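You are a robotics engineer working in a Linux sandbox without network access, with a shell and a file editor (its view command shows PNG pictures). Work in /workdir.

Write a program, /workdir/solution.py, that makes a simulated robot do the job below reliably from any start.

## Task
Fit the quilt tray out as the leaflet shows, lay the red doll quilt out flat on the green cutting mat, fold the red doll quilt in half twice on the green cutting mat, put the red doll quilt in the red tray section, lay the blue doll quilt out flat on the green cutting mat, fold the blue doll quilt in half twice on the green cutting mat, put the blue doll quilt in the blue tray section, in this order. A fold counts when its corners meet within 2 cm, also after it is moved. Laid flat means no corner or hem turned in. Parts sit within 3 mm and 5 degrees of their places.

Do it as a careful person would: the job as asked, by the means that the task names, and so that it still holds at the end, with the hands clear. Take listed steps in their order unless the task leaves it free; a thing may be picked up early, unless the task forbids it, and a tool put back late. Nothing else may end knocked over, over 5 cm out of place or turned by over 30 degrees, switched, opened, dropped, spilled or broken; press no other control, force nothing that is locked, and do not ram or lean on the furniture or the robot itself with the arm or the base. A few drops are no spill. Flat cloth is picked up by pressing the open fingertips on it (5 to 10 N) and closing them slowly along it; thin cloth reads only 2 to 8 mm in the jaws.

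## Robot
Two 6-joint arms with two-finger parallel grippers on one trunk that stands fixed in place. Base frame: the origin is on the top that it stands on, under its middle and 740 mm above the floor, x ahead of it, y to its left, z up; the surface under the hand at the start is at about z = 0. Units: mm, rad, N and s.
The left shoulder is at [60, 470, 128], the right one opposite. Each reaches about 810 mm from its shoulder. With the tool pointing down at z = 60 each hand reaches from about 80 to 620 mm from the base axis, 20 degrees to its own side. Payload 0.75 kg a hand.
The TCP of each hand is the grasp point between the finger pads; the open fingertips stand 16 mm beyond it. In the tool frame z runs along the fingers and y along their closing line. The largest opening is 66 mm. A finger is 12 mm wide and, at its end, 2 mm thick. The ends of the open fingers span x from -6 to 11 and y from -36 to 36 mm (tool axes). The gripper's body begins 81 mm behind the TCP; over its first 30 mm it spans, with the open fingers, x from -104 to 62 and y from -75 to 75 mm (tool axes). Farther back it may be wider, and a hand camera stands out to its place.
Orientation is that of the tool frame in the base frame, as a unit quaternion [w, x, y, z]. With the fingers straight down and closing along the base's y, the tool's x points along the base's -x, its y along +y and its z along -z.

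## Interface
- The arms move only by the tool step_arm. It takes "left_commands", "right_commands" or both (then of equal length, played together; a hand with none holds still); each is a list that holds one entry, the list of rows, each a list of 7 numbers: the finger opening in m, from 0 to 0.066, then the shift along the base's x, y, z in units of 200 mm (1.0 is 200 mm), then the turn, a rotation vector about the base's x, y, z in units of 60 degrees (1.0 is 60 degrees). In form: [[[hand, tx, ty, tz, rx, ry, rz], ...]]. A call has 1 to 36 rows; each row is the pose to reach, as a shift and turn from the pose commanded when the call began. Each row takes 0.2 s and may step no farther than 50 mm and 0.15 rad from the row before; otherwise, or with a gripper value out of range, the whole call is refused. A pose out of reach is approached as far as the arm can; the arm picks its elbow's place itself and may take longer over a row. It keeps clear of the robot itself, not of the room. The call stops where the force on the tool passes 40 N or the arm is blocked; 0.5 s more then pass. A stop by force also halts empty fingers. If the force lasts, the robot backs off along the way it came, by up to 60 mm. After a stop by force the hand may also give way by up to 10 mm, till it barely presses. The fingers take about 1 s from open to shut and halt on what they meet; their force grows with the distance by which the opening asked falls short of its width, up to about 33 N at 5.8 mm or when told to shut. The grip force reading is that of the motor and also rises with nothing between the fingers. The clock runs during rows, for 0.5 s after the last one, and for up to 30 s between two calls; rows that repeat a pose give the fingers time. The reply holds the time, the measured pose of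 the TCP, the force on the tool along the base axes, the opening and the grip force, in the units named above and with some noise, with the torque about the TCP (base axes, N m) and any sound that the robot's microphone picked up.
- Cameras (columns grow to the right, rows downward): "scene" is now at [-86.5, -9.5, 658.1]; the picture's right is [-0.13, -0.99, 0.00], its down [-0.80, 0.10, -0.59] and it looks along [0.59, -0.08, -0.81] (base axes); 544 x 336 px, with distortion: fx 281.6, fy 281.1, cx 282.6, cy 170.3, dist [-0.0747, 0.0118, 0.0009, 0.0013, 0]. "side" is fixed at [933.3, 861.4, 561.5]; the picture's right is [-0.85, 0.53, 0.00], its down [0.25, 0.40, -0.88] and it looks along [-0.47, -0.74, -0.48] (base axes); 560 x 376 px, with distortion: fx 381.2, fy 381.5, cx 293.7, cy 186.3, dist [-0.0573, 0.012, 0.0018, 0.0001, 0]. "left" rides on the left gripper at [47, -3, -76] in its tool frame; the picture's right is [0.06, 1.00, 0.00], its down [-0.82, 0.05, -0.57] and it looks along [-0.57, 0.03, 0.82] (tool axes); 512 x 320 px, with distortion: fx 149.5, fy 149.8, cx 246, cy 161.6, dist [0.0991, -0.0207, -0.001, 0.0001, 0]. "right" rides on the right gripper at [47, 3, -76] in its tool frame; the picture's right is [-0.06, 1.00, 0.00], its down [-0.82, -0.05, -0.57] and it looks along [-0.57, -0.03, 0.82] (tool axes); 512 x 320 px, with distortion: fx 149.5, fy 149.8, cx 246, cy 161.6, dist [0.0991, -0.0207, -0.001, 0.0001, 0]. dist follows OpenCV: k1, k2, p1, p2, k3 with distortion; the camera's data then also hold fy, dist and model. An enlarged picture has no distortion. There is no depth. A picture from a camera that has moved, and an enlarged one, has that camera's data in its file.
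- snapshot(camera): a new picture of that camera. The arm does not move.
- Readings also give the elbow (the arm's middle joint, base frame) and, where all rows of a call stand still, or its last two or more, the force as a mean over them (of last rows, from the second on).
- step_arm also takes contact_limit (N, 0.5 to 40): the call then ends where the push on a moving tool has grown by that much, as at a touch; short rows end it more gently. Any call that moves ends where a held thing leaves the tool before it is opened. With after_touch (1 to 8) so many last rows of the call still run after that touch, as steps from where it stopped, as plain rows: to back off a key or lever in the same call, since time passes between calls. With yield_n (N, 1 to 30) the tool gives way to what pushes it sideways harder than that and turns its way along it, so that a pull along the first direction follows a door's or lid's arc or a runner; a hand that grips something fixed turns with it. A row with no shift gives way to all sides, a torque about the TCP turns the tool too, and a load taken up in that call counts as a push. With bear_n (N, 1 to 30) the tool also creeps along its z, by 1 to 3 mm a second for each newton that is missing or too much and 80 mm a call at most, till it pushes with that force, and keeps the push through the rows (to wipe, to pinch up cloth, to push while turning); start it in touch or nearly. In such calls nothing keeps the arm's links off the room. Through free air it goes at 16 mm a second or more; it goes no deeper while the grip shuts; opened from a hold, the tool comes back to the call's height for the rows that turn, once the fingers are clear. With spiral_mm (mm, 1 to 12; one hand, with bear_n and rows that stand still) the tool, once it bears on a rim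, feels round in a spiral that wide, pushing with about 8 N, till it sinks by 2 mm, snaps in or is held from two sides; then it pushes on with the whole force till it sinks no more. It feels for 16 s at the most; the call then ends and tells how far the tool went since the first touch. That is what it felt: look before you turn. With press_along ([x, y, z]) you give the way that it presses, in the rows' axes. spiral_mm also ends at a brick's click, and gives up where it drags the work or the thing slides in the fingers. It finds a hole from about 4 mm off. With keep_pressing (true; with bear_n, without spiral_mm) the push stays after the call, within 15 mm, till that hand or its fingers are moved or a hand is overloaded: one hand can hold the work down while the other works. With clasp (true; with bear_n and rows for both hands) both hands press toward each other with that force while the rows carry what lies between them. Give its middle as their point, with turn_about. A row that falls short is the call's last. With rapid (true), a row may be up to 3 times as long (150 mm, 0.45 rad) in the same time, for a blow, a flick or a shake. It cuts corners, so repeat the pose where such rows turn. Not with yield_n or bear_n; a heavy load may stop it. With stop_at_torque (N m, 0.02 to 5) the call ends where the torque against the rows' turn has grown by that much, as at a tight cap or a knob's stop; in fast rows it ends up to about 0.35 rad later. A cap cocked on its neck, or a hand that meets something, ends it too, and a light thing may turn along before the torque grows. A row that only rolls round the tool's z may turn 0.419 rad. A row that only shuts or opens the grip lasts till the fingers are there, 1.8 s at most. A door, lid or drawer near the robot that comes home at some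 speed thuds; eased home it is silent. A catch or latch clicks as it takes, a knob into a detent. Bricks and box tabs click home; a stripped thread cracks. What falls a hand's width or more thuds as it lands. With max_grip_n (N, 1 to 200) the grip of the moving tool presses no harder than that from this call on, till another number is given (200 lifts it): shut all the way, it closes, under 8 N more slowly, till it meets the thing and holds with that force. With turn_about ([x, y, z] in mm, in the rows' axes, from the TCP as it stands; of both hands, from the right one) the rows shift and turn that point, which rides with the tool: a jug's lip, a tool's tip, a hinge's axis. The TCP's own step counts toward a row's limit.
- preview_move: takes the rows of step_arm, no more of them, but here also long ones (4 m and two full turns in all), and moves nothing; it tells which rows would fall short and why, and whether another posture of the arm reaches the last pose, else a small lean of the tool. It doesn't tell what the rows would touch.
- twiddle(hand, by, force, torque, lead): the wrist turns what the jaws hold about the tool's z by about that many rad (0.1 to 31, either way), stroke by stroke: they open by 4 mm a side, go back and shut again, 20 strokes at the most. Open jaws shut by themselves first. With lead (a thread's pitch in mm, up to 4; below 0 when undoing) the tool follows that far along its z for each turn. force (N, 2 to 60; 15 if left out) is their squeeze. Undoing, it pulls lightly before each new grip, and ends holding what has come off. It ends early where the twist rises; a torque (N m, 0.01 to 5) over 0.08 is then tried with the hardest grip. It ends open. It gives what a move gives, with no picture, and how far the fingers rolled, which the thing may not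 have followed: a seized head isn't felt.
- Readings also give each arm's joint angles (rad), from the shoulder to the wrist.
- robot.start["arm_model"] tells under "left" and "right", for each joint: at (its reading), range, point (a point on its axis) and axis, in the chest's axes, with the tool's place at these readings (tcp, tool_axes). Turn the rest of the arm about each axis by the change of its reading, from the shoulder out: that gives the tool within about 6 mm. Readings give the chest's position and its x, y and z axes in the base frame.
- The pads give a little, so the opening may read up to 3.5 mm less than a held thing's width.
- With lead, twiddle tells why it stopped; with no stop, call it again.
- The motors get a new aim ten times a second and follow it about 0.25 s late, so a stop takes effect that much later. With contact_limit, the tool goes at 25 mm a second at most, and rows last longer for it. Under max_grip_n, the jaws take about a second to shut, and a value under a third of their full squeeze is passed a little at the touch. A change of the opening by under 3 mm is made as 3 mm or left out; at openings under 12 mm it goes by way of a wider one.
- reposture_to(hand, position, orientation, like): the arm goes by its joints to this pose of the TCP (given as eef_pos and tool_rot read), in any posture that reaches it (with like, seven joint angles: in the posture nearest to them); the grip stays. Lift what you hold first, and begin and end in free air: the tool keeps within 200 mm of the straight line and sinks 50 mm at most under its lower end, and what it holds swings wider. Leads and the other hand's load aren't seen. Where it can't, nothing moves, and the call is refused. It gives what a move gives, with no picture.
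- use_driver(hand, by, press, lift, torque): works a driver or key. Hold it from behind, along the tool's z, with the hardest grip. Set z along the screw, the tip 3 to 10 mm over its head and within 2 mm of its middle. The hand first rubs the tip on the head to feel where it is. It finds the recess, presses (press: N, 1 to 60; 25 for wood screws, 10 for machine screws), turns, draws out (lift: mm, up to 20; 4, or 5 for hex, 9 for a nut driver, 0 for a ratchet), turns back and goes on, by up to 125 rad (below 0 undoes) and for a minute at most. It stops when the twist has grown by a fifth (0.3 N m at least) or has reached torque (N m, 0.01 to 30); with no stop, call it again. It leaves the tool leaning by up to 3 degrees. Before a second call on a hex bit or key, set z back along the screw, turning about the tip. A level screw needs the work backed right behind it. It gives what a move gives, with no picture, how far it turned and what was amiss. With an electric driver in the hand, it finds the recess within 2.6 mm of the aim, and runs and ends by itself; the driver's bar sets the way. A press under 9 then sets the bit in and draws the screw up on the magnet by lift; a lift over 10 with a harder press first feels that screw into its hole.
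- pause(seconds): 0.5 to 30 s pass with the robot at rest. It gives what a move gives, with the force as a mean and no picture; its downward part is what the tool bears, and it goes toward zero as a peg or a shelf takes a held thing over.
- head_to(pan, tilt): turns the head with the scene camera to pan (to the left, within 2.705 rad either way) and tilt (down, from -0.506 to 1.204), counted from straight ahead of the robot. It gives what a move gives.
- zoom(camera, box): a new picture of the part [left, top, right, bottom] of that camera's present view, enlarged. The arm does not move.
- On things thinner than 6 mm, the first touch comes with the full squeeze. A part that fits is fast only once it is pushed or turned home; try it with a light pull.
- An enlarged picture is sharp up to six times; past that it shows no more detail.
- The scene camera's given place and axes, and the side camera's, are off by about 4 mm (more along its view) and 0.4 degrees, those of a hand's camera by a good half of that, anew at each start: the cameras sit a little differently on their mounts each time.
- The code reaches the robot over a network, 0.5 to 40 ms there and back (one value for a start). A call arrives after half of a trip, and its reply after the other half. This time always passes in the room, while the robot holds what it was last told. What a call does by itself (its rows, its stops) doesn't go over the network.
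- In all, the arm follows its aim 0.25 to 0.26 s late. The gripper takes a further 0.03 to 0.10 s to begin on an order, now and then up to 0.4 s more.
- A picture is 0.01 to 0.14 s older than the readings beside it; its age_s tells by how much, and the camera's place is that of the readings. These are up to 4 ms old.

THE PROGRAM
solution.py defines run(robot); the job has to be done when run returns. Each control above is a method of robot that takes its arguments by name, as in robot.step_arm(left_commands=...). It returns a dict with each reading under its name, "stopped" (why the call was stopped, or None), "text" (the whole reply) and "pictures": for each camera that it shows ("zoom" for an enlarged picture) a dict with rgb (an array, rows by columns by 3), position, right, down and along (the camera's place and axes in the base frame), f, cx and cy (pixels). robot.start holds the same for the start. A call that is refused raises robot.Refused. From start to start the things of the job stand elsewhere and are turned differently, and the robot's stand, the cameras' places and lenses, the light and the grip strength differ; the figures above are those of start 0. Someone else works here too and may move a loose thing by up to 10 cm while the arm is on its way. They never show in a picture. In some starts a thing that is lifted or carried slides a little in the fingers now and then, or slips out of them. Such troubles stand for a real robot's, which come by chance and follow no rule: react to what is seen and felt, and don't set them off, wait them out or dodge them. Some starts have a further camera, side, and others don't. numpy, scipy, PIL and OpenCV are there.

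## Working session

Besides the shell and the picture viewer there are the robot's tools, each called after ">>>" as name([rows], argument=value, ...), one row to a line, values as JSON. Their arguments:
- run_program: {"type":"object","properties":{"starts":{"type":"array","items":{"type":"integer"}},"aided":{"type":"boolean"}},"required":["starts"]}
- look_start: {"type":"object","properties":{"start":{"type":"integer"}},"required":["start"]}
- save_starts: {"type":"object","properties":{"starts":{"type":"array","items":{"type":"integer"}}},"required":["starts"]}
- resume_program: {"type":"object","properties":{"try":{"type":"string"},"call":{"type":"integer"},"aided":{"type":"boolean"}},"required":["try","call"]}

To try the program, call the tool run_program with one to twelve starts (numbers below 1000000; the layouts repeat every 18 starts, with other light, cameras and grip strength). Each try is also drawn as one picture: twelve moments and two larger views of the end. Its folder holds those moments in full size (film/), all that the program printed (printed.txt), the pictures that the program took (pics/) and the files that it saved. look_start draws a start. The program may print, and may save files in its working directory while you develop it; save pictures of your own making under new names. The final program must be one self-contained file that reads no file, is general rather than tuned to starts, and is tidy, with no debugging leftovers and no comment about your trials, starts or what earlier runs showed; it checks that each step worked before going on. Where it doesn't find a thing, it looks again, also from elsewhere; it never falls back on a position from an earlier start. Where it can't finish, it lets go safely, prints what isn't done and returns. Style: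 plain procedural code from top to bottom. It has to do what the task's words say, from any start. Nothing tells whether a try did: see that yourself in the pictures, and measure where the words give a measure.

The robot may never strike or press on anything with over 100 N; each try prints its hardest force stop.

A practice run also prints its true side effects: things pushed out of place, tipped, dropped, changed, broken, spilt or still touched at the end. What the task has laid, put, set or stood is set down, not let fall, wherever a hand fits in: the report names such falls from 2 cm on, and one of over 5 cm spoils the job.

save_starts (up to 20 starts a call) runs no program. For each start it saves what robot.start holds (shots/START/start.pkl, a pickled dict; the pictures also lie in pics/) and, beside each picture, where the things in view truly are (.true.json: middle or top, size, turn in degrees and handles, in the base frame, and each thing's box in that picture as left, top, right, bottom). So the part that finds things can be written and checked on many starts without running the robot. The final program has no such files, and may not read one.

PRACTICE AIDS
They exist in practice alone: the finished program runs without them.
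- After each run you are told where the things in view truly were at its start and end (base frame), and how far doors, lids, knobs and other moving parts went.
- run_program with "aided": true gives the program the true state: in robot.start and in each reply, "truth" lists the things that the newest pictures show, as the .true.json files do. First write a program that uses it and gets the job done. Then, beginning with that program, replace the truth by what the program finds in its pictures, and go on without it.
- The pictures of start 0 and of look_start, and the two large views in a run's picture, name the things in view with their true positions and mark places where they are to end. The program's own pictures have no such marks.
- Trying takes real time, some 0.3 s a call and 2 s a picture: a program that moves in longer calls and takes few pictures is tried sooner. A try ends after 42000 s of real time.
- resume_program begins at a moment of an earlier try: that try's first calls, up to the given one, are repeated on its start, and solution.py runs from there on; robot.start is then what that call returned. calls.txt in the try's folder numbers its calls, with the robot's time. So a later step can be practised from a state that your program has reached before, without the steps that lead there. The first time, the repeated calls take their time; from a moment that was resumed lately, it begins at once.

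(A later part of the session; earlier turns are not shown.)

```bash
cd /workdir && cat src/60_flatten.py
```

```text
# ---------------------------------------------------------------- holding cloth

BITE, INSET = 26.0, 20.0
GRIPPER_BODY = np.array([(x, y, z) for x in (-104, 62) for y in (-75, 75) for z in (-97, -140)], float)


def biting(pose, inward, opening, rise):
    """The pose whose inner fingertip is at a pose's place, and higher than the outer one by a rise."""
    lean = np.arcsin(rise / max(opening, 11 + 1.3 * rise))
    return pose + np.r_[-inward * opening / 2 * np.cos(lean), opening / 2 * np.sin(lean), 0, inward * lean]


def press_on(poses, force, check=True):
    """Brings hands down on a quilt and presses; with check, only if the quilt is still where it was seen."""
    move({hand: [raised(where(hand), max(0, 100 - where(hand)[2])), raised(pose, 100), raised(pose, 35)]
          for hand, pose in poses.items()})
    if check and quilt_has_moved():
        return False
    move({hand: raised(pose, 9) for hand, pose in poses.items()}, step=12, rest=1)
    hold_still(poses, rows=7, bear_n=force, press_along=DOWN)
    return True


def shut_along(ways, openings):
    """Shuts the fingers through openings while the hands go through as many poses."""
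    commands = {hand + "_commands": [[[width / 1000, *row[1:]] for width, row in zip(openings[1:], rows_along(hand, way))]]
                for hand, way in ways.items()}
    state["opening"].update({hand: 0.0 for hand in ways})
    if call("step_arm", **commands)["stopped"] or max(gap(hand) for hand in ways) > 18:
        hold_still(ways)


def press_open(grasps, opening, rise, force):
    """Presses the open fingertips on cloth; tells whether it was still there.

    A grasp is the pose of the shut fingers and the way into the cloth. The finger on that
    side will stay in its place; with no such way, both fingers move.
    """
    starts = {hand: biting(*grasp, opening, rise) for hand, grasp in grasps.items()}
    state["opening"].update({hand: opening for hand in grasps})
    there = press_on(starts, force)
    state["landed"] = {hand: where(hand) - starts[hand] for hand in grasps}
    return there


def close_on(grasps, opening, rise):
    openings = np.r_[np.linspace(opening, 0, int(opening / 6) + 1), 0]
    shut_along({hand: [biting(*grasp, width, rise) + state["landed"][hand] for width in openings]
                for hand, grasp in grasps.items()}, openings)


def pinch(grasps, opening, press=5.0):
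    """Picks flat cloth up; gives the hands that hold some."""
    if not press_open(grasps, opening, 0.0, press):
        return []
    close_on(grasps, opening, 0.0)
    return holding(grasps)


def holding(hands):
    return [hand for hand in hands if gap(hand) > THINNEST]


def draw_back(hands):
    move({hand: where(hand) - np.r_[60 * tool_axes(where(hand))[:, 2], 0, 0, 0] for hand in hands}, step=15)


def let_go(hands, opening=24.0):
    """Opens the fingers a little and draws them out backward."""
    grip(hands, opening, rows=2)
    draw_back(hands)


def beside(hand, tip, other):
    """A grasp pose that closes about square to the line to the other hand and keeps clear of it; or None."""
    line = bearing(other - tip)
    line = outward(hand, tip) + wrap(line - outward(hand, tip))
    choices = [(lean, twist) for lean in np.arange(0, 0.8, 0.04) for twist in np.arange(-0.75, 0.8, 0.15)]
    for lean, twist in sorted(choices, key=lambda choice: choice[0] + 2 * abs(choice[1])):
        pose = np.r_[tip, 0, line + twist, heading(line + twist) * lean]
        bulk = ((GRIPPER_BODY @ tool_axes(pose).T)[:, :2] @ heading(line)).max()
        if wrist_distance(hand, pose) < WRIST_REACH and bulk < np.linalg.norm(other - tip) / 2 - 12:
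            return pose
    return None


def hem_grasps(left, right, inward):
    """The two hands' grasps at the ends of a hem, or None where they can't get there."""
    along = unit(left - right)
    tips = {"left": left - INSET * along + BITE * inward, "right": right + INSET * along + BITE * inward}
    grasps = {}
    for hand, other in zip(HANDS, HANDS[::-1]):
        pose = beside(hand, tips[hand], tips[other])
        if pose is None:
            return None
        closing = heading(pose[3] + np.pi / 2)
        grasps[hand] = pose, closing * np.sign(closing @ inward)
    return grasps


def facing(left, right, height, tilt=0.0):
    """The poses of hands that hold a hem between two points; tilt leans them away from the robot."""
    line, poses = bearing(left - right), {}
    inward = np.clip((245 - np.linalg.norm(left - right)) / 230, 0, 0.75)
    for hand, tip, yaw in (("left", left, line - np.pi), ("right", right, line)):
        poses[hand] = np.r_[tip, height, yaw, heading(yaw) * inward + tilt * heading(line - np.pi / 2)]
    return poses


def carry(stations, **options):
    return move({hand: [poses[hand] for poses in stations] for hand in HANDS}, **options)


def span():
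    return np.linalg.norm(where("left")[:3] - where("right")[:3])


def slide(corners, layers, goal, turn):
    """Presses on a quilt and slides it over the mat: its middle to a goal, turning on the way.

    A flat one swings out to the left, so that its corners clear the holder.
    """
    (away, leftward), middle = axes_of(corners), corners.mean(0)
    if layers == 1:
        points = {hand: middle + SIDE[hand] * 100 * (away + leftward) for hand in HANDS}
        yaw, height, opening, swing = bearing(away) - np.pi / 4, 0.0, 40.0, 20.0
    elif layers == 2:
        points = {"left": corners[2] - 55 * away - 42 * leftward, "right": corners[3] + 55 * away - 65 * leftward}
        yaw, height, opening, swing = bearing(away), 8.0, 40.0, 0.0
    else:
        points = {"left": middle}
        yaw, height, opening, swing = bearing(away) - np.pi, 22.0, 60.0, 0.0

    def pose(hand, share, z):
        pivot = middle + share * (goal - middle) + [0, swing * np.sin(np.pi * share)]
        return reaching(hand, at_height(pivot + turned(points[hand] - middle, share * turn), z), yaw + share * turn, reach=578)

    state["opening"].update({hand: opening for hand in points})
    if press_on({hand: pose(hand, 0, height) for hand in points}, 4.0):
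        move({hand: [pose(hand, share, where(hand)[2]) for share in np.linspace(0, 1, 9)[1:]] for hand in points},
             step=12, rest=1, bear_n=4.0, press_along=DOWN)
        move({hand: raised(where(hand), 50) for hand in points}, step=15)


# ---------------------------------------------------------------- laying a quilt out flat

def stretch():
    """Takes the hands apart until the hem between them is straight."""
    widest = LONG_SIDE - 2 * INSET
    while span() < widest - 6:
        before, along = span(), np.r_[unit(where("left")[:3] - where("right")[:3]), 0, 0, 0]
        stride = min(10, (widest - before) / 2)
        stopped = move({hand: where(hand) + SIDE[hand] * stride * along for hand in HANDS}, step=5)
        if stopped or span() - before < 0.9 * stride:
            move({hand: where(hand) - SIDE[hand] * 6 * along for hand in HANDS}, step=5)
            return


def lift_hem(held):
    """Tells whether both hands lift a hem; where only one does, it lays the quilt down again."""
    move({hand: raised(where(hand), 70) for hand in HANDS}, step=20)
    empty = [hand for hand in HANDS if hand not in holding(held)]
    if empty:
        let_go(empty, WIDE_OPEN)
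        park(empty)
    if len(empty) == 1:
        draw_out(HANDS[1 - HANDS.index(empty[0])])
    return not empty


def lay_by_hem(grasps):
    """Hangs a quilt from both hands and draws it out on the mat toward the robot."""
    if not lift_hem(pinch(grasps, BITE + 12)):
        return
    mat_x, middle = state["mat"][0], state["mat"][1] + 28

    def station(x, z, tilt=0.4):
        return facing(np.array([x, middle + width / 2]), np.array([x, middle - width / 2]), z, tilt)

    width = min(span(), LONG_SIDE - 2 * INSET)
    carry([station(mat_x + 50, 250, 0.2), station(mat_x + 110, 330)])
    stretch()
    width = min(span(), LONG_SIDE - 2 * INSET)
    far = mat_x + 165
    if width > SHORT_SIDE - 2 * INSET - 14:
        depth = SHORT_SIDE if width > (SHORT_SIDE + LONG_SIDE) / 2 - 2 * INSET else LONG_SIDE
        drop, near = depth - BITE - 2, mat_x - 162 + BITE
        carry([station(far, drop + 25)], rest=3)
        way = [(far, drop + 18), (far - 40, drop - 8), (far - 110, drop - 30)]
    else:
        drop, near = SHORT_SIDE - BITE, mat_x - MAT_HALF
        carry([station(far, 350)], rest=3)
        way = [(far - 55, drop), (far - 130, drop - 30)]
    way += [(far + share * (near - far), z) for share, z in ((0.63, 0.72 * drop), (0.85, 0.4 * drop), (0.96, 30), (1, 12))]
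    carry([station(x, z) for x, z in way], step=25, rest=1)
    state["let go at"] = np.array([near, middle])
    let_go(HANDS)


def draw_out(hand):
    """Hangs a quilt from one hand and draws it out slantwise, so that a corner trails."""
    far, near = ((110, -45), (-190, 240)) if hand == "left" else ((110, 70), (-190, -60))
    far, near = state["mat"][:2] + far, state["mat"][:2] + near
    yaw = where(hand)[3] + outward(hand, far) - outward(hand, where(hand))
    lifted = reaching(hand, at_height(where(hand), max(where(hand)[2], 240)), where(hand)[3])
    move({hand: [lifted, reaching(hand, at_height(far, 395), yaw, 0.5, reach=FULL_REACH)]}, rest=3)
    way = ((0.1, 350), (0.3, 290), (0.6, 200), (0.85, 100), (0.96, 35), (1, 14))
    move({hand: [reaching(hand, at_height(far + share * (near - far), z), yaw, 0.45, reach=FULL_REACH)
                 for share, z in way]}, step=28, rest=1)
    state["let go at"] = near
    let_go([hand], 40.0)


def outline_tips(outline):
    """The outline's sharp outer corners: their indices, and for every point how square it turns there."""
    before, after = outline - np.roll(outline, 14, 0), np.roll(outline, -14, 0) - outline
    turn = wrap(np.arctan2(*after.T[::-1]) - np.arctan2(*before.T[::-1]))
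    tips = np.flatnonzero((turn > 0.7) & (turn == ndimage.maximum_filter1d(turn, 25, mode="wrap")))
    return tips, np.exp(-((turn - 1.5) / 0.5) ** 2)


def hem_end(outline, tips, start, way):
    """Where the outline, followed from a tip, meets the next tip or stops being about straight."""
    order = (start + way * np.arange(min(len(outline) // 2, 175))) % len(outline)
    points, end = outline[order], start
    for count in range(15, len(order)):
        normal = turned(unit(points[count] - points[2]), np.pi / 2)
        if abs((points[2:count] - points[2]) @ normal).max() < 4 + 0.09 * count:
            end = order[count]
            if end in tips:
                break
    return end


def freshness(point):
    """Low near the places where the quilt was last held or where a grasp has come to nothing."""
    tried = sum(np.exp(-(np.linalg.norm(point - place) / 40) ** 2) for place in state["tried"])
    return np.linalg.norm(point - state.get("let go at", point)) / 300 - 0.6 * tried


def best_hem(outline):
    """The grasps for the likeliest hem that runs from a true corner, roughly across the robot; or None."""
    tips, square = outline_tips(outline)
    best = (-np.inf, None)
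    for tip in tips[square[tips] > 0.3]:
        for way in (1, -1):
            end = hem_end(outline, tips, tip, way)
            chord = (outline[end] - outline[tip]) * way
            length = np.linalg.norm(chord)
            if not 150 < length < LONG_SIDE + 20 or abs(chord[1]) < 0.55 * length:
                continue
            left, right = sorted((outline[tip], outline[end]), key=lambda point: -point[1])
            grasps = hem_grasps(left, right, turned(unit(chord), np.pi / 2))
            score = length / 200 + 0.5 * (square[tip] + square[end]) + 2 * freshness((left + right) / 2)
            if grasps and score > best[0]:
                best = (score, grasps)
    return best[1]


def lay_by_corner(outline):
    """Picks a quilt up by its likeliest corner and draws it out."""
    tips, square = outline_tips(outline)
    choices = []
    for index in [*tips, *range(0, len(outline), 25)]:
        around = outline[(index + np.array([-14, 14])) % len(outline)]
        point = outline[index] + 28 * turned(unit(around[1] - around[0]), np.pi / 2)
        for hand in HANDS:
            pose = reaching(hand, at_height(point, 0), outward(hand, point))
            score = square[index] + freshness(point) - np.hypot(*pose[4:]) + 0.3 * SIDE[hand] - point[0] / 600
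            choices.append((score, hand, pose))
    _, hand, pose = max(choices, key=lambda choice: choice[0])
    state["tried"].append(pose[:2])
    if pinch({hand: (pose, np.zeros(2))}, 48.0, press=6.0):
        move({hand: raised(where(hand), 70)}, step=20)
    if holding([hand]):
        draw_out(hand)
    else:
        let_go([hand], WIDE_OPEN)


def flat_corners(outline):
    """The corners of a quilt that lies flat and all on the mat, or None."""
    corners = four_corners(outline)
    sides = np.sort(side_lengths(corners).reshape(2, 2).min(0))
    flat = sides[0] > SHORT_SIDE - 7 and sides[1] > LONG_SIDE - 8 and roughness(outline, corners) < 9
    return corners if flat and abs(on_mat(corners)).max() < MAT_HALF - 2 else None


def tray_dyes(cells, z):
    """Where fabric shows on a level grid of points in the tray's axes."""
    points = placed(state["tray"], at_height(cells, z))
    camera = zoom("scene", points.reshape(-1, 3))
    smooth = cv2.GaussianBlur(camera["rgb"].astype(np.float32), (0, 0), 0.8)
    return dyes(tones(sample(smooth, project(camera, points))) - camera["mat colour"])


def quilt_at_tray(colour):
    """A point on a quilt in or behind the tray, with room for the fingers; or None."""
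    park()
    find_tray()
    cells = np.stack(np.mgrid[-210:280:2.0, -320:100:2.0], -1)
    seen, (along, across) = tray_dyes(cells, 30.0), np.moveaxis(cells, -1, 0)
    printed = ndimage.binary_opening(seen["cream"] & ~seen["blue"] & (abs(along - 12) > 48))
    printed &= ndimage.binary_dilation(seen[colour], iterations=3)
    free = (abs(abs(along) - 105) < 45) & (abs(across) < 55) | (across < -150) | (along > 245)
    density = ndimage.gaussian_filter(printed.astype(float), 12) * free
    if density.max() < 0.012:
        return None
    return placed(state["tray"], at_height(cells.reshape(-1, 2)[np.argmax(density)], 55.0))


def fetch_from_tray(colour):
    """Takes a quilt that lies in or behind the tray back to the mat; tells whether one was seen there."""
    point = quilt_at_tray(colour)
    if point is None:
        return False
    state["opening"]["right"] = 48.0
    press_on({"right": reaching("right", point, outward("right", point))}, 6.0, check=False)
    hold_still(["right"], rows=20, bear_n=6.0, press_along=DOWN)
    shut_along({"right": [where("right")] * 9}, np.linspace(48, 0, 9))
    move({"right": reaching("right", at_height(where("right"), 390), where("right")[3], reach=FULL_REACH)}, step=20)
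    if holding(["right"]):
        draw_out("right")
    else:
        grip(["right"], WIDE_OPEN)
    return True


def seek_quilt(colour):
    """A quilt's outline on the table; where it isn't seen, it is sought at the tray and with the head turned."""
    outline = quilt_outline(colour)
    for _ in range(3):
        if outline is None and fetch_from_tray(colour):
            outline = quilt_outline(colour)
    pan, tilt = state["readings"]["head pan, tilt"]
    for turn in (0.3, -0.3):
        if outline is None:
            turn_head(pan + turn, tilt)
            outline = quilt_outline(colour)
            turn_head(pan, tilt)
    if outline is None:
        raise Unfinished(f"the {colour} quilt was not found")
    return outline


def lay_flat(colour):
    """Lays a quilt out flat on the mat, with a long side toward the robot; gives its corners."""
    state["tried"] = []
    for _ in range(30):
        outline = seek_quilt(colour)
        corners = flat_corners(outline)
        if corners is None:
            grasps = best_hem(outline)
            if grasps:
                lay_by_hem(grasps)
            else:
                lay_by_corner(outline)
        elif side_lengths(corners)[::2].sum() > side_lengths(corners)[1::2].sum():
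            slide(corners, 1, state["mat"][:2] + [-24, 22], np.pi / 2 - bearing(axes_of(corners)[0]))
        else:
            return corners
    raise Unfinished(f"the {colour} quilt could not be laid flat")
```

```bash
cd /workdir && cat src/70_fold.py src/80_stow.py src/90_main.py src/50_see_cloth.py
```

```text
# ---------------------------------------------------------------- folding

HEM_BITE, HEM_INSET, END_BITE, END_INSET = 40.0, 22.0, 32.0, 60.0
# The fingers stop so far short of the lower hem, since the cloth that they hold unrolls when they let go.
HEM_SHORT = {"left": 35.5, "right": 32.0}
# The upper layer ends up inside the second fold and creeps out at both ends, so it is laid to the right.
CREEP, HEM_ASIDE = {"left": 19.5, "right": 5.5}, 8.0
# The way over of the strip's end: share of the way, and height as a share of it.
ARC = ((0.03, 0.09), (0.12, 0.22), (0.3, 0.35), (0.5, 0.39), (0.7, 0.33), (0.88, 0.19), (0.97, 0.08), (1, 0))
# Where on the mat a quilt of two and of four layers is worked on, and the bearing of its far end there.
WORK_PLACE = {2: ((-22, 46), 0.61), 4: ((-70, 100), np.pi / 2)}


def lower_corners(colour, guess):
    """The left and right end of a hem that lies on the mat near a guess, while the rest is held up.

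    None where it isn't seen whole, as with a corner tucked under.
    """
    hem, away = guess.mean(0), turned(unit(guess[0] - guess[1]), -np.pi / 2)
    camera = zoom("scene", square_around(hem + 40 * away, 190))
    depth = (table_cells() - hem) @ away
    mask = largest(quilt_mask(camera, colour) & (depth < 90))
    if mask.sum() * CELL ** 2 < 6000:
        return None
    outline = outline_of(camera, largest(mask & (depth < np.percentile(depth[mask], 5) + 65)), LAYER)
    ends = turned(four_corners(turned(outline, -bearing(away))), bearing(away))[[3, 0]]
    blunt = np.linalg.norm(outline[:, None] - ends, axis=2).min(0).max()
    wider = np.linalg.norm(ends[0] - ends[1]) - np.linalg.norm(guess[0] - guess[1])
    return ends if max(blunt, abs(wider)) < 10.5 else None


def let_fall_toward(away):
    """Opens both hands while their lower fingers stay in place, and draws them out."""
    commands, openings = {}, np.linspace(0, 36, 8)
    for hand in HANDS:
        closing = tool_axes(where(hand))[:, 1]
        closing = closing * np.sign(closing[:2] @ away)
        rows = rows_along(hand, [where(hand) + np.r_[closing * width / 2, 0, 0, 0] for width in openings])
        commands[hand + "_commands"] = [[[width / 1000, *row[1:]] for width, row in zip(openings[1:], rows)]]
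        state["opening"][hand] = openings[-1]
    call("step_arm", **commands)
    draw_back(HANDS)


def fold_by_hem(colour, corners):
    """Hangs a flat quilt from its near hem, lays its lower half down away from the robot and the upper half back on it.

    Gives the left and right end of the lower hem, or None where that failed.
    """
    (away, leftward), near = axes_of(corners), dict(zip(HANDS, corners[[3, 0]]))
    held = pinch({hand: (np.r_[near[hand] + HEM_BITE * away - SIDE[hand] * HEM_INSET * leftward, 0,
                               bearing(-SIDE[hand] * leftward), 0, 0], away) for hand in HANDS}, HEM_BITE + 12)
    insets, width = [(where(hand)[:2] - near[hand]) @ leftward for hand in HANDS], span()
    if not lift_hem(held):
        return None
    drop, half = SHORT_SIDE - HEM_BITE - 2, SHORT_SIDE / 2 - HEM_BITE - 2
    hem = state["mat"][:2] + [-85 - SHORT_SIDE / 4, 20]

    def station(x, z, tilt):
        return facing(hem + [x, width / 2], hem + [x, -width / 2], z, tilt)

    carry([station(10, 200, 0), station(-7, drop + 25, -0.2)], rest=3)
    way = ((23, drop - 8, -0.3), (85, drop - 30, -0.3), (130, 0.68 * drop, -0.3), (SHORT_SIDE / 2 + 18, half + 8, -0.2))
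    carry([station(*place) for place in way], step=22)
    guess = hem + np.array([[0, LONG_SIDE / 2], [0, -LONG_SIDE / 2]])
    seen = lower_corners(colour, guess)
    lower = guess if seen is None else seen
    leftward = unit(lower[0] - lower[1])
    away = turned(leftward, -np.pi / 2)
    ends = [end + (inset - HEM_ASIDE) * leftward + HEM_SHORT[hand] * away for hand, end, inset in zip(HANDS, lower, insets)]
    way = ((1.0, 0.95, 0), (0.55, 0.8, 0.2), (0.22, 0.55, 0.3), (0.07, 0.3, 0.71))
    carry([facing(*(ends + share * half * away), height * half, tilt) for share, height, tilt in way], step=15)
    for _ in range(2):
        carry([facing(*ends, 20.0, 0.7)], step=5, rest=1)
    kept = len(holding(HANDS)) == 2
    let_fall_toward(away)
    state["let go at"] = hem + SHORT_SIDE * away
    return seen if kept else None


def folded_corners(colour, layers):
    """The corners of a neatly folded quilt's outline, or None; its near end is the one toward the robot's right."""
    outline = quilt_outline(colour, 8 + 4 * layers)
    if outline is None:
        return None
    along = (WORK_PLACE[2][1] + WORK_PLACE[4][1]) / 2
    corners = turned(four_corners(turned(outline, -along)), along)
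    depth, width = side_lengths(corners).reshape(2, 2).mean(0)
    least, most = (SHORT_SIDE - 15, LONG_SIDE + 24) if layers == 2 else (120, 178)
    return corners if least < depth < most and 120 < width < 170 and roughness(outline, corners) < 18 else None


def come_down_on(colour, layers, press):
    """Slides a folded quilt to its work place and presses on it there; gives its corners, or None if it isn't neat."""
    place, along = WORK_PLACE[layers]
    for _ in range(6):
        corners = folded_corners(colour, layers)
        if corners is None:
            break
        goal, turn = state["mat"][:2] + place, along - bearing(axes_of(corners)[0])
        if np.linalg.norm(goal - corners.mean(0)) > 20 or abs(turn) > 0.15:
            slide(corners, layers, goal, turn)
        elif press(corners):
            return corners
    return None


def tilted(point, away, tilt):
    """The left hand's pose that closes along a way and tilts along it; it leans aside as its reach needs."""
    for aside in np.arange(0, 0.9, 0.03):
        pose = np.r_[point, bearing(away) - np.pi / 2, tilt * away + aside * turned(away, -np.pi / 2)]
        if wrist_distance("left", pose) < WRIST_REACH:
            break
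    return pose


def end_grasp(corners):
    away, leftward = axes_of(corners)
    scoop = tilted(at_height(corners[2] - END_INSET * leftward - END_BITE * away, 0), away, -0.45)
    return {"left": (scoop + np.r_[0, 0, 0, 0, 0.45 * away], -away)}


def press_far_end(corners):
    return press_open(end_grasp(corners), END_BITE + 15, 10.0, 4.5)


def fold_by_end(colour, corners):
    """Scoops up the once folded quilt's far end, on which the left hand presses, and lays it on the near end.

    Gives the lower corner at the open side, or None where that failed.
    """
    away, leftward = axes_of(corners)
    close_on(end_grasp(corners), END_BITE + 15, 10.0)
    if gap("left") < 3.5:
        let_go(["left"], 40.0)
        return None
    start = where("left")[:3]
    inset = (corners[2] - start[:2]) @ leftward
    short = END_BITE if gap("left") > 5.5 else END_BITE - 11

    def arc(corner):
        end = at_height(corner - inset * leftward + short * away, 27.0)
        return [tilted(start + share * (end - start) + height * np.linalg.norm(end - start) * UP, away,
                       np.interp(share, (0, 0.3, 1), (-0.45, 0, 0.35))) for share, height in ARC]

    move({"left": arc(corners[3])[:4]}, step=20)
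    seen = lower_corners(colour, corners[[3, 0]])
    lower = corners[3] if seen is None else seen[0]
    way = arc(lower)
    move({"left": [*way[4:-1], raised(way[-1], 9)]}, step=20)
    for _ in range(2):
        move({"left": way[-1]}, step=4, rest=1)
    kept = holding(["left"])
    let_go(["left"], 26.0)
    return lower if kept else None


def fold_twice(colour, corners, allowance):
    """Folds a flat quilt in half twice; tells whether its corners came together well enough to bear being moved."""
    away, leftward = axes_of(corners)
    prints = [corner_print(corners[3], np.array([away, -leftward])), corner_print(corners[0], np.array([away, leftward]))]
    far_print = corner_print(corners[2], np.array([-leftward, -away]))
    lower = fold_by_hem(colour, corners)
    if lower is None:
        return False
    leftward = unit(lower[0] - lower[1])
    for hand, known, end in zip(HANDS, prints, lower):
        offset = corner_offset(known, end, np.array([turned(leftward, -np.pi / 2), -SIDE[hand] * leftward]), 2 * LAYER)
        if np.linalg.norm(offset - [0, CREEP[hand]]) > 14 + allowance:
            return False
    corners = come_down_on(colour, 2, press_far_end)
    lower = None if corners is None else fold_by_end(colour, corners)
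    if lower is None:
        return False
    offset = corner_offset(far_print, lower, axes_of(corners) * [[1], [-1]], 3 * LAYER)
    return np.linalg.norm(offset - [3, 0]) < 10 + allowance


# ---------------------------------------------------------------- putting a quilt away

SECTION = {"red": -103.0, "blue": 103.0}
SHOVEL_LEAN, SHOVEL_DEPTH = 1.03, 40.0
# The way in over the tray's left wall: distance from the tray's middle line, height and lean.
WAY_IN = ((137, 240, 0.5), (124, 178, 0.5), (92, 150, 0.55), (58, 118, 0.6), (27, 82, 0.6), (0, 50, 0.58),
          (-24, 30, 0.55), (-38, 22, 0.52))


def hold_down(corners):
    away = axes_of(corners)[0]
    state["opening"]["left"] = 40.0
    return press_on({"left": np.r_[corners[[0, 3]].mean(0) + 86 * away, 24, bearing(away) - np.pi, -0.35 * away]}, 4.0)


def shovelling(tip, inward, opening, lean):
    """The pose whose lower fingertip is at a point, with the hand leaning along its closing line."""
    return np.r_[tip + opening / 2 * np.r_[inward * np.cos(lean), np.sin(lean)], bearing(inward) - np.pi / 2, inward * lean]


def shovel(edge, inward):
    """Slides the right hand's lower finger under an edge that is held down, and shuts the fingers on it."""
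    state["opening"]["right"] = WIDE_OPEN
    start = shovelling(at_height(edge - 14 * inward, -4), inward, WIDE_OPEN, SHOVEL_LEAN)
    press_on({"right": start}, 1.5, check=False)
    tip = at_height(edge + SHOVEL_DEPTH * inward, where("right")[2] - start[2] - 4)
    goal = shovelling(tip, inward, WIDE_OPEN, SHOVEL_LEAN)
    for _ in range(3):
        short = (goal - where("right"))[:2] @ inward
        if short > 3:
            move({"right": where("right") + np.r_[short * inward, 0, 0, 0, 0]}, step=4, rest=1)
    lag, openings = where("right") - goal, np.r_[np.linspace(WIDE_OPEN, 0, 12), 0]
    shut_along({"right": [lag + shovelling(tip + (WIDE_OPEN - opening) / 11 * UP, inward, opening,
                                           np.interp(opening, (0, WIDE_OPEN), (0.85, SHOVEL_LEAN)))
                          for opening in openings]}, openings)


def clamp_open_end(corners):
    """Takes the open end of the folded quilt that the left hand holds down; tells whether that got its four layers."""
    shovel(corners[[0, 3]].mean(0), axes_of(corners)[0])
    clamped = 9.0 < gap("right") < 13.5
    if not clamped:
        let_go(["right"], 46.0)
    move({"left": raised(where("left"), 60)}, step=15)
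    park(["left"])
    return clamped


def draw_into_section(colour, corners):
    """Lifts the clamped quilt and draws it into its section with its layers taut; tells whether it was set down there."""
    (away, leftward), now = axes_of(corners), where("right")
    along = SECTION[colour] + 7 - (now[:2] - corners.mean(0)) @ leftward
    move({"right": [np.r_[now[:2] + ahead * away, z, now[3], lean * away]
                    for ahead, z, lean in ((5, 40, 0.8), (20, 100, 0.6), (30, 160, 0.5), (10, 240, 0.5))]}, step=20)
    for _ in range(4):
        if not holding(["right"]):
            grip(["right"], WIDE_OPEN)
            return False
        find_tray()
        tray = state["tray"]
        way = [np.r_[placed(tray, [along, across, z]), yaw_of(tray), lean * tray[:2, 1]] for across, z, lean in WAY_IN]
        if miss("right", way[0]) < 12:
            break
        move({"right": way[0]}, step=20, rest=3)
    move({"right": way[1:]}, step=14, rest=1)
    arrived = gap("right") > 7.5 and miss("right", way[-1]) < 20
    let_go(["right"], 46.0)
    return arrived


def lies_in_section(colour, known):
    """Whether a quilt's top layer, with its known print, lies flat in its section, and nothing on the walls."""
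    park()
    find_tray()
    tray = state["tray"]
    cells = np.stack(np.mgrid[31:204:4.0, -102:103:4.0], -1)
    walls = (cells[..., 0] == 199) | (abs(cells[..., 1]) == 102)
    on_walls = np.any(list(tray_dyes(cells * [np.sign(SECTION[colour]), 1], 50.0).values()), 0) & walls
    middle = placed(tray, [SECTION[colour], -5, FLOOR + 4 * LAYER])
    camera = zoom("scene", square_around(middle, 110, middle[2]))
    found = find_print(camera, known, middle[:2], np.array([tray[:2, 1], -tray[:2, 0]]), middle[2], MIDDLE_PATCH)
    return found is not None and on_walls.sum() < 4


def put_away(colour):
    """Puts a twice folded quilt in its section and tells whether it lies well; if not, it is left on the table."""
    corners = come_down_on(colour, 4, hold_down)
    if corners is None or not clamp_open_end(corners):
        return False
    known = print_at(state["last look"][0], corners.mean(0), axes_of(corners), 4 * LAYER, MIDDLE_PATCH)
    if draw_into_section(colour, corners) and lies_in_section(colour, known):
        return True
    for _ in range(3):
        if not fetch_from_tray(colour):
            break
    return False


# ---------------------------------------------------------------- the job

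def fold_and_put_away(colour):
    """Starts afresh from a flat quilt whenever a step comes out badly, and is a little less strict each time."""
    for attempt in range(10):
        if fold_twice(colour, lay_flat(colour), 1.2 * attempt) and put_away(colour):
            return
    raise Unfinished(f"the {colour} quilt did not stay neatly folded")


def let_go_safely():
    """Lowers whatever the hands hold till it rests, lets go of it and takes them clear."""
    held = holding([hand for hand in HANDS if state["opening"][hand] == 0])
    if held:
        move({hand: raised(where(hand), 10 - where(hand)[2]) for hand in held}, step=8, contact_limit=10)
        let_go(held, WIDE_OPEN)
    park()


def run(robot):
    begin(robot)
    to_do = ["fit out the tray", "fold and put away the red quilt", "fold and put away the blue quilt"]
    try:
        calibrate()
        fit_out_tray()
        note_backdrop()
        to_do.pop(0)
        for colour in ("red", "blue"):
            fold_and_put_away(colour)
            to_do.pop(0)
    except (Unfinished, robot.Refused) as trouble:
        print(f"Stopped: {trouble}. Not done: {'; '.join(to_do)}.")
        let_go_safely()
    else:
        print("The tray is fitted out, and both quilts lie folded in their sections.")

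# ---------------------------------------------------------------- seeing the quilts

CELL, PRINT_CELL = 1.5, 0.5
SHORT_SIDE, LONG_SIDE, LAYER = 275.0, 298.0, 7.0
CORNER_PATCH, MIDDLE_PATCH = (2, 62), (-45, 45)


def table_limits():
    return state["mat"][:2] + [-290, -340], state["mat"][:2] + [420, 580]


def table_cells():
    low, high = table_limits()
    return np.stack(np.meshgrid(np.arange(low[0], high[0], CELL), np.arange(low[1], high[1], CELL), indexing="ij"), -1)


def filled(points):
    """The table's cells inside the hull of plane points."""
    mask = np.zeros(table_cells().shape[:2], np.uint8)
    corners = np.round((points - table_limits()[0]) / CELL).astype(np.int32)[:, ::-1]
    return cv2.fillConvexPoly(mask, cv2.convexHull(np.ascontiguousarray(corners)), 1) > 0


def dyes(tone):
    """Where tones are those of red fabric, of blue fabric and of the cream print on both."""
    magenta, warm, bright = np.moveaxis(tone, -1, 0)
    return {"red": (magenta > 0.65) & (warm > 0.55),
            "blue": (magenta > 0.3) & (warm < -0.05) & (bright > -1.3),
            "cream": (magenta > 0.15) & (warm - 0.6 * bright < 0.3) & (bright > -0.5)}


def fabrics(camera):
    """The table's tones, where they may be fabric of any kind, and where surely red or blue fabric."""
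    smooth = cv2.GaussianBlur(from_above(camera, *table_limits(), 0.0, CELL).astype(np.float32), (0, 0), 0.8)
    tone = tones(smooth) - camera["mat colour"]
    dyed = dyes(tone)
    covered = (tone[..., 0] > 0.27) & (tone[..., 2] > -0.9) & (abs(on_mat(table_cells())).max(-1) < MAT_HALF - 5)
    return tone, dyed.pop("cream") | dyed["red"] | dyed["blue"] | covered, dyed


def quilt_mask(camera, colour):
    """The table's cells behind a quilt; whatever looks as it did in the backdrop is left out."""
    tone, fabric, dyed = fabrics(camera)
    if "fixtures" in state:
        fabric &= ~(state["fixtures"] & (abs(tone - state["backdrop"]).max(-1) < 0.2))
    tray = extent(TRAY, state["tray"], 4)
    fabric &= ~filled(on_plane(camera["position"], tray - camera["position"]))
    fabric = ndimage.binary_opening(ndimage.binary_closing(fabric, iterations=2), iterations=3) & fabric
    dyed = {name: ndimage.binary_opening(mask & fabric, iterations=2) for name, mask in dyed.items()}
    away = {name: ndimage.distance_transform_edt(~mask) * CELL if mask.any() else np.inf for name, mask in dyed.items()}
    own = fabric & (away[colour] <= np.minimum(np.minimum(away["red"], away["blue"]), 70))
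    labels, count = ndimage.label(ndimage.binary_fill_holes(ndimage.binary_closing(own, iterations=3)))
    votes = np.bincount(labels[dyed[colour]], minlength=count + 1)
    votes[0] = votes[labels[-8]] = 0
    return (labels == np.argmax(votes)) & (votes.max() * CELL ** 2 > 1500)


def table_view():
    return zoom("scene", at_height(np.array(np.meshgrid(*np.transpose(table_limits()))).T.reshape(-1, 2), 0.0))


def note_backdrop():
    """Records what on the table looks like fabric, but is no quilt."""
    camera = table_view()
    state["backdrop"], fabric, _ = fabrics(camera)
    quilts = ndimage.binary_dilation(quilt_mask(camera, "red") | quilt_mask(camera, "blue"), iterations=3)
    state["fixtures"] = ndimage.binary_dilation(fabric & ~quilts, iterations=3) & ~quilts


def outline_of(camera, mask, thickness):
    """The outline of a slab that hides those cells: anticlockwise, in steps of 2 mm."""
    shrink = 1 - thickness / camera["position"][2]
    foot = (camera["position"][:2] - table_limits()[0]) / CELL * (1 - shrink)
    top = cv2.warpAffine(mask.astype(np.float32), np.c_[np.eye(2) * shrink, foot[::-1]], mask.shape[::-1]) > 0.5
    slab = mask & top if (mask & top).sum() > 500 else mask
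    contours, _ = cv2.findContours(slab.astype(np.uint8), cv2.RETR_EXTERNAL, cv2.CHAIN_APPROX_NONE)
    points = max(contours, key=len)[:, 0, ::-1] * CELL + table_limits()[0]
    points = ndimage.gaussian_filter1d(points, 1.0, axis=0, mode="wrap")
    points = points if cv2.contourArea(points.astype(np.float32), oriented=True) > 0 else points[::-1]
    way = np.r_[0, np.cumsum(np.linalg.norm(np.diff(points, axis=0), axis=1))]
    return np.stack([np.interp(np.arange(0, way[-1], 2.0), way, column) for column in points.T], 1)


def quilt_outline(colour, thickness=LAYER):
    """Looks for a quilt on the mat, then all over the table; gives its outline, or None."""
    park()
    view = square_around(state["mat"] + [-10, 25, 0], MAT_HALF + 45)
    camera = zoom("scene", view)
    mask = quilt_mask(camera, colour)
    if not mask.any() or (ndimage.binary_dilation(mask, iterations=3) & ~filled(view[:, :2])).any():
        camera = table_view()
        mask = quilt_mask(camera, colour)
    state["last look"] = camera, colour, mask
    return outline_of(camera, mask, thickness) if mask.any() else None


def quilt_has_moved():
    """Whether the quilt that was last looked at shows somewhere else now; the hands may hide some of it."""
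    before, colour, mask = state["last look"]
    camera = zoom("scene", square_around(table_cells()[mask].mean(0), 230))
    known = ndimage.binary_dilation(mask | fabrics(before)[2][colour] | state["fixtures"], iterations=5)
    new = ndimage.binary_opening(quilt_mask(camera, colour) & fabrics(camera)[2][colour] & ~known, iterations=2)
    return new.sum() * CELL ** 2 > 400


def line_through(points):
    """A point on the straight line that fits points, and its direction, which is theirs."""
    fit = cv2.fitLine(points.astype(np.float32), cv2.DIST_HUBER, 1.0, 0.01, 0.01)[:, 0].astype(float)
    return fit[2:], fit[:2] * np.sign(fit[:2] @ (points[-1] - points[0]))


def crossing(first, second):
    return first[0] + first[1] * np.linalg.lstsq(np.c_[first[1], -second[1]], second[0] - first[0], rcond=None)[0][0]


def four_corners(outline):
    """The corners of the four-sided figure that fits an outline, anticlockwise from the near right one."""
    middle, _, angle = cv2.minAreaRect(outline.astype(np.float32))
    own = turned(outline - middle, -wrap(np.radians(angle), np.pi / 2))
    ends = [np.argmax(own @ way) for way in ((-1, -1), (1, -1), (1, 1), (-1, 1))]
    sides = [np.roll(outline, -start, 0)[:max((end - start) % len(outline), 12)] for start, end in loop(ends)]
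    lines = [line_through(side[len(side) // 12:-(len(side) // 12)]) for side in sides]
    return np.array([crossing(lines[index - 1], lines[index]) for index in range(4)])


def side_lengths(corners):
    return np.linalg.norm(np.roll(corners, -1, 0) - corners, axis=1)


def roughness(outline, corners):
    """How far an outline and a figure's sides part at the most."""
    sides = np.vstack([np.linspace(start, end, 150) for start, end in loop(list(corners))])
    apart = np.linalg.norm(outline[:, None] - sides, axis=2)
    return max(apart.min(0).max(), apart.min(1).max())


def axes_of(corners):
    """The ways from a quilt's near edge to its far one, and from its right edge to its left one."""
    near_right, far_right, far_left, near_left = corners
    away = unit(far_right + far_left - near_right - near_left)
    return np.array([away, turned(away, np.pi / 2)])


def print_at(camera, place, axes, z, reach):
    """The fine print and stitching on a level square, which reaches from and to so far along two axes from a place."""
    steps = np.arange(*reach, PRINT_CELL)
    places = place + np.stack(np.meshgrid(steps, steps, indexing="ij"), -1) @ axes
    light = np.log(sample(camera["rgb"][..., 1].astype(np.float32), project(camera, at_height(places, z))) + 20)
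    fine = cv2.GaussianBlur(light, (0, 0), 0.7 / PRINT_CELL) - cv2.GaussianBlur(light, (0, 0), 3.0 / PRINT_CELL)
    return np.tanh(fine / 0.08)


def find_print(camera, known, guess, axes, z, reach):
    """Where the place of a known print lies now, near a guess; None if that print isn't on top there."""
    best, margin = (0.3, None), 28
    for turn in np.linspace(-0.2, 0.2, 17):
        around = print_at(camera, guess, turned(axes, turn), z, np.add(reach, (-margin, margin)))
        match = cv2.matchTemplate(around, known, cv2.TM_CCOEFF_NORMED)
        if match.max() > best[0]:
            shift = np.array(np.unravel_index(match.argmax(), match.shape)) * PRINT_CELL - margin
            best = (match.max(), guess + shift @ turned(axes, turn))
    return best[1]


def corner_view(corner, hems):
    park()
    return zoom("scene", square_around(corner + np.mean(CORNER_PATCH) * hems.sum(0), 68, 2 * LAYER))


def corner_print(corner, hems):
    """The print beside a flat quilt's corner, from which the hems run those ways."""
    return print_at(corner_view(corner, hems), corner, hems, LAYER, CORNER_PATCH)


def corner_offset(known, lower, hems, z):
    """How far a corner with a known print lies from the one under it, along its hems; endless if it isn't seen."""
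    upper = find_print(corner_view(lower, hems), known, lower, hems, z, CORNER_PATCH)
    return np.full(2, np.inf) if upper is None else hems @ (upper - lower)
```

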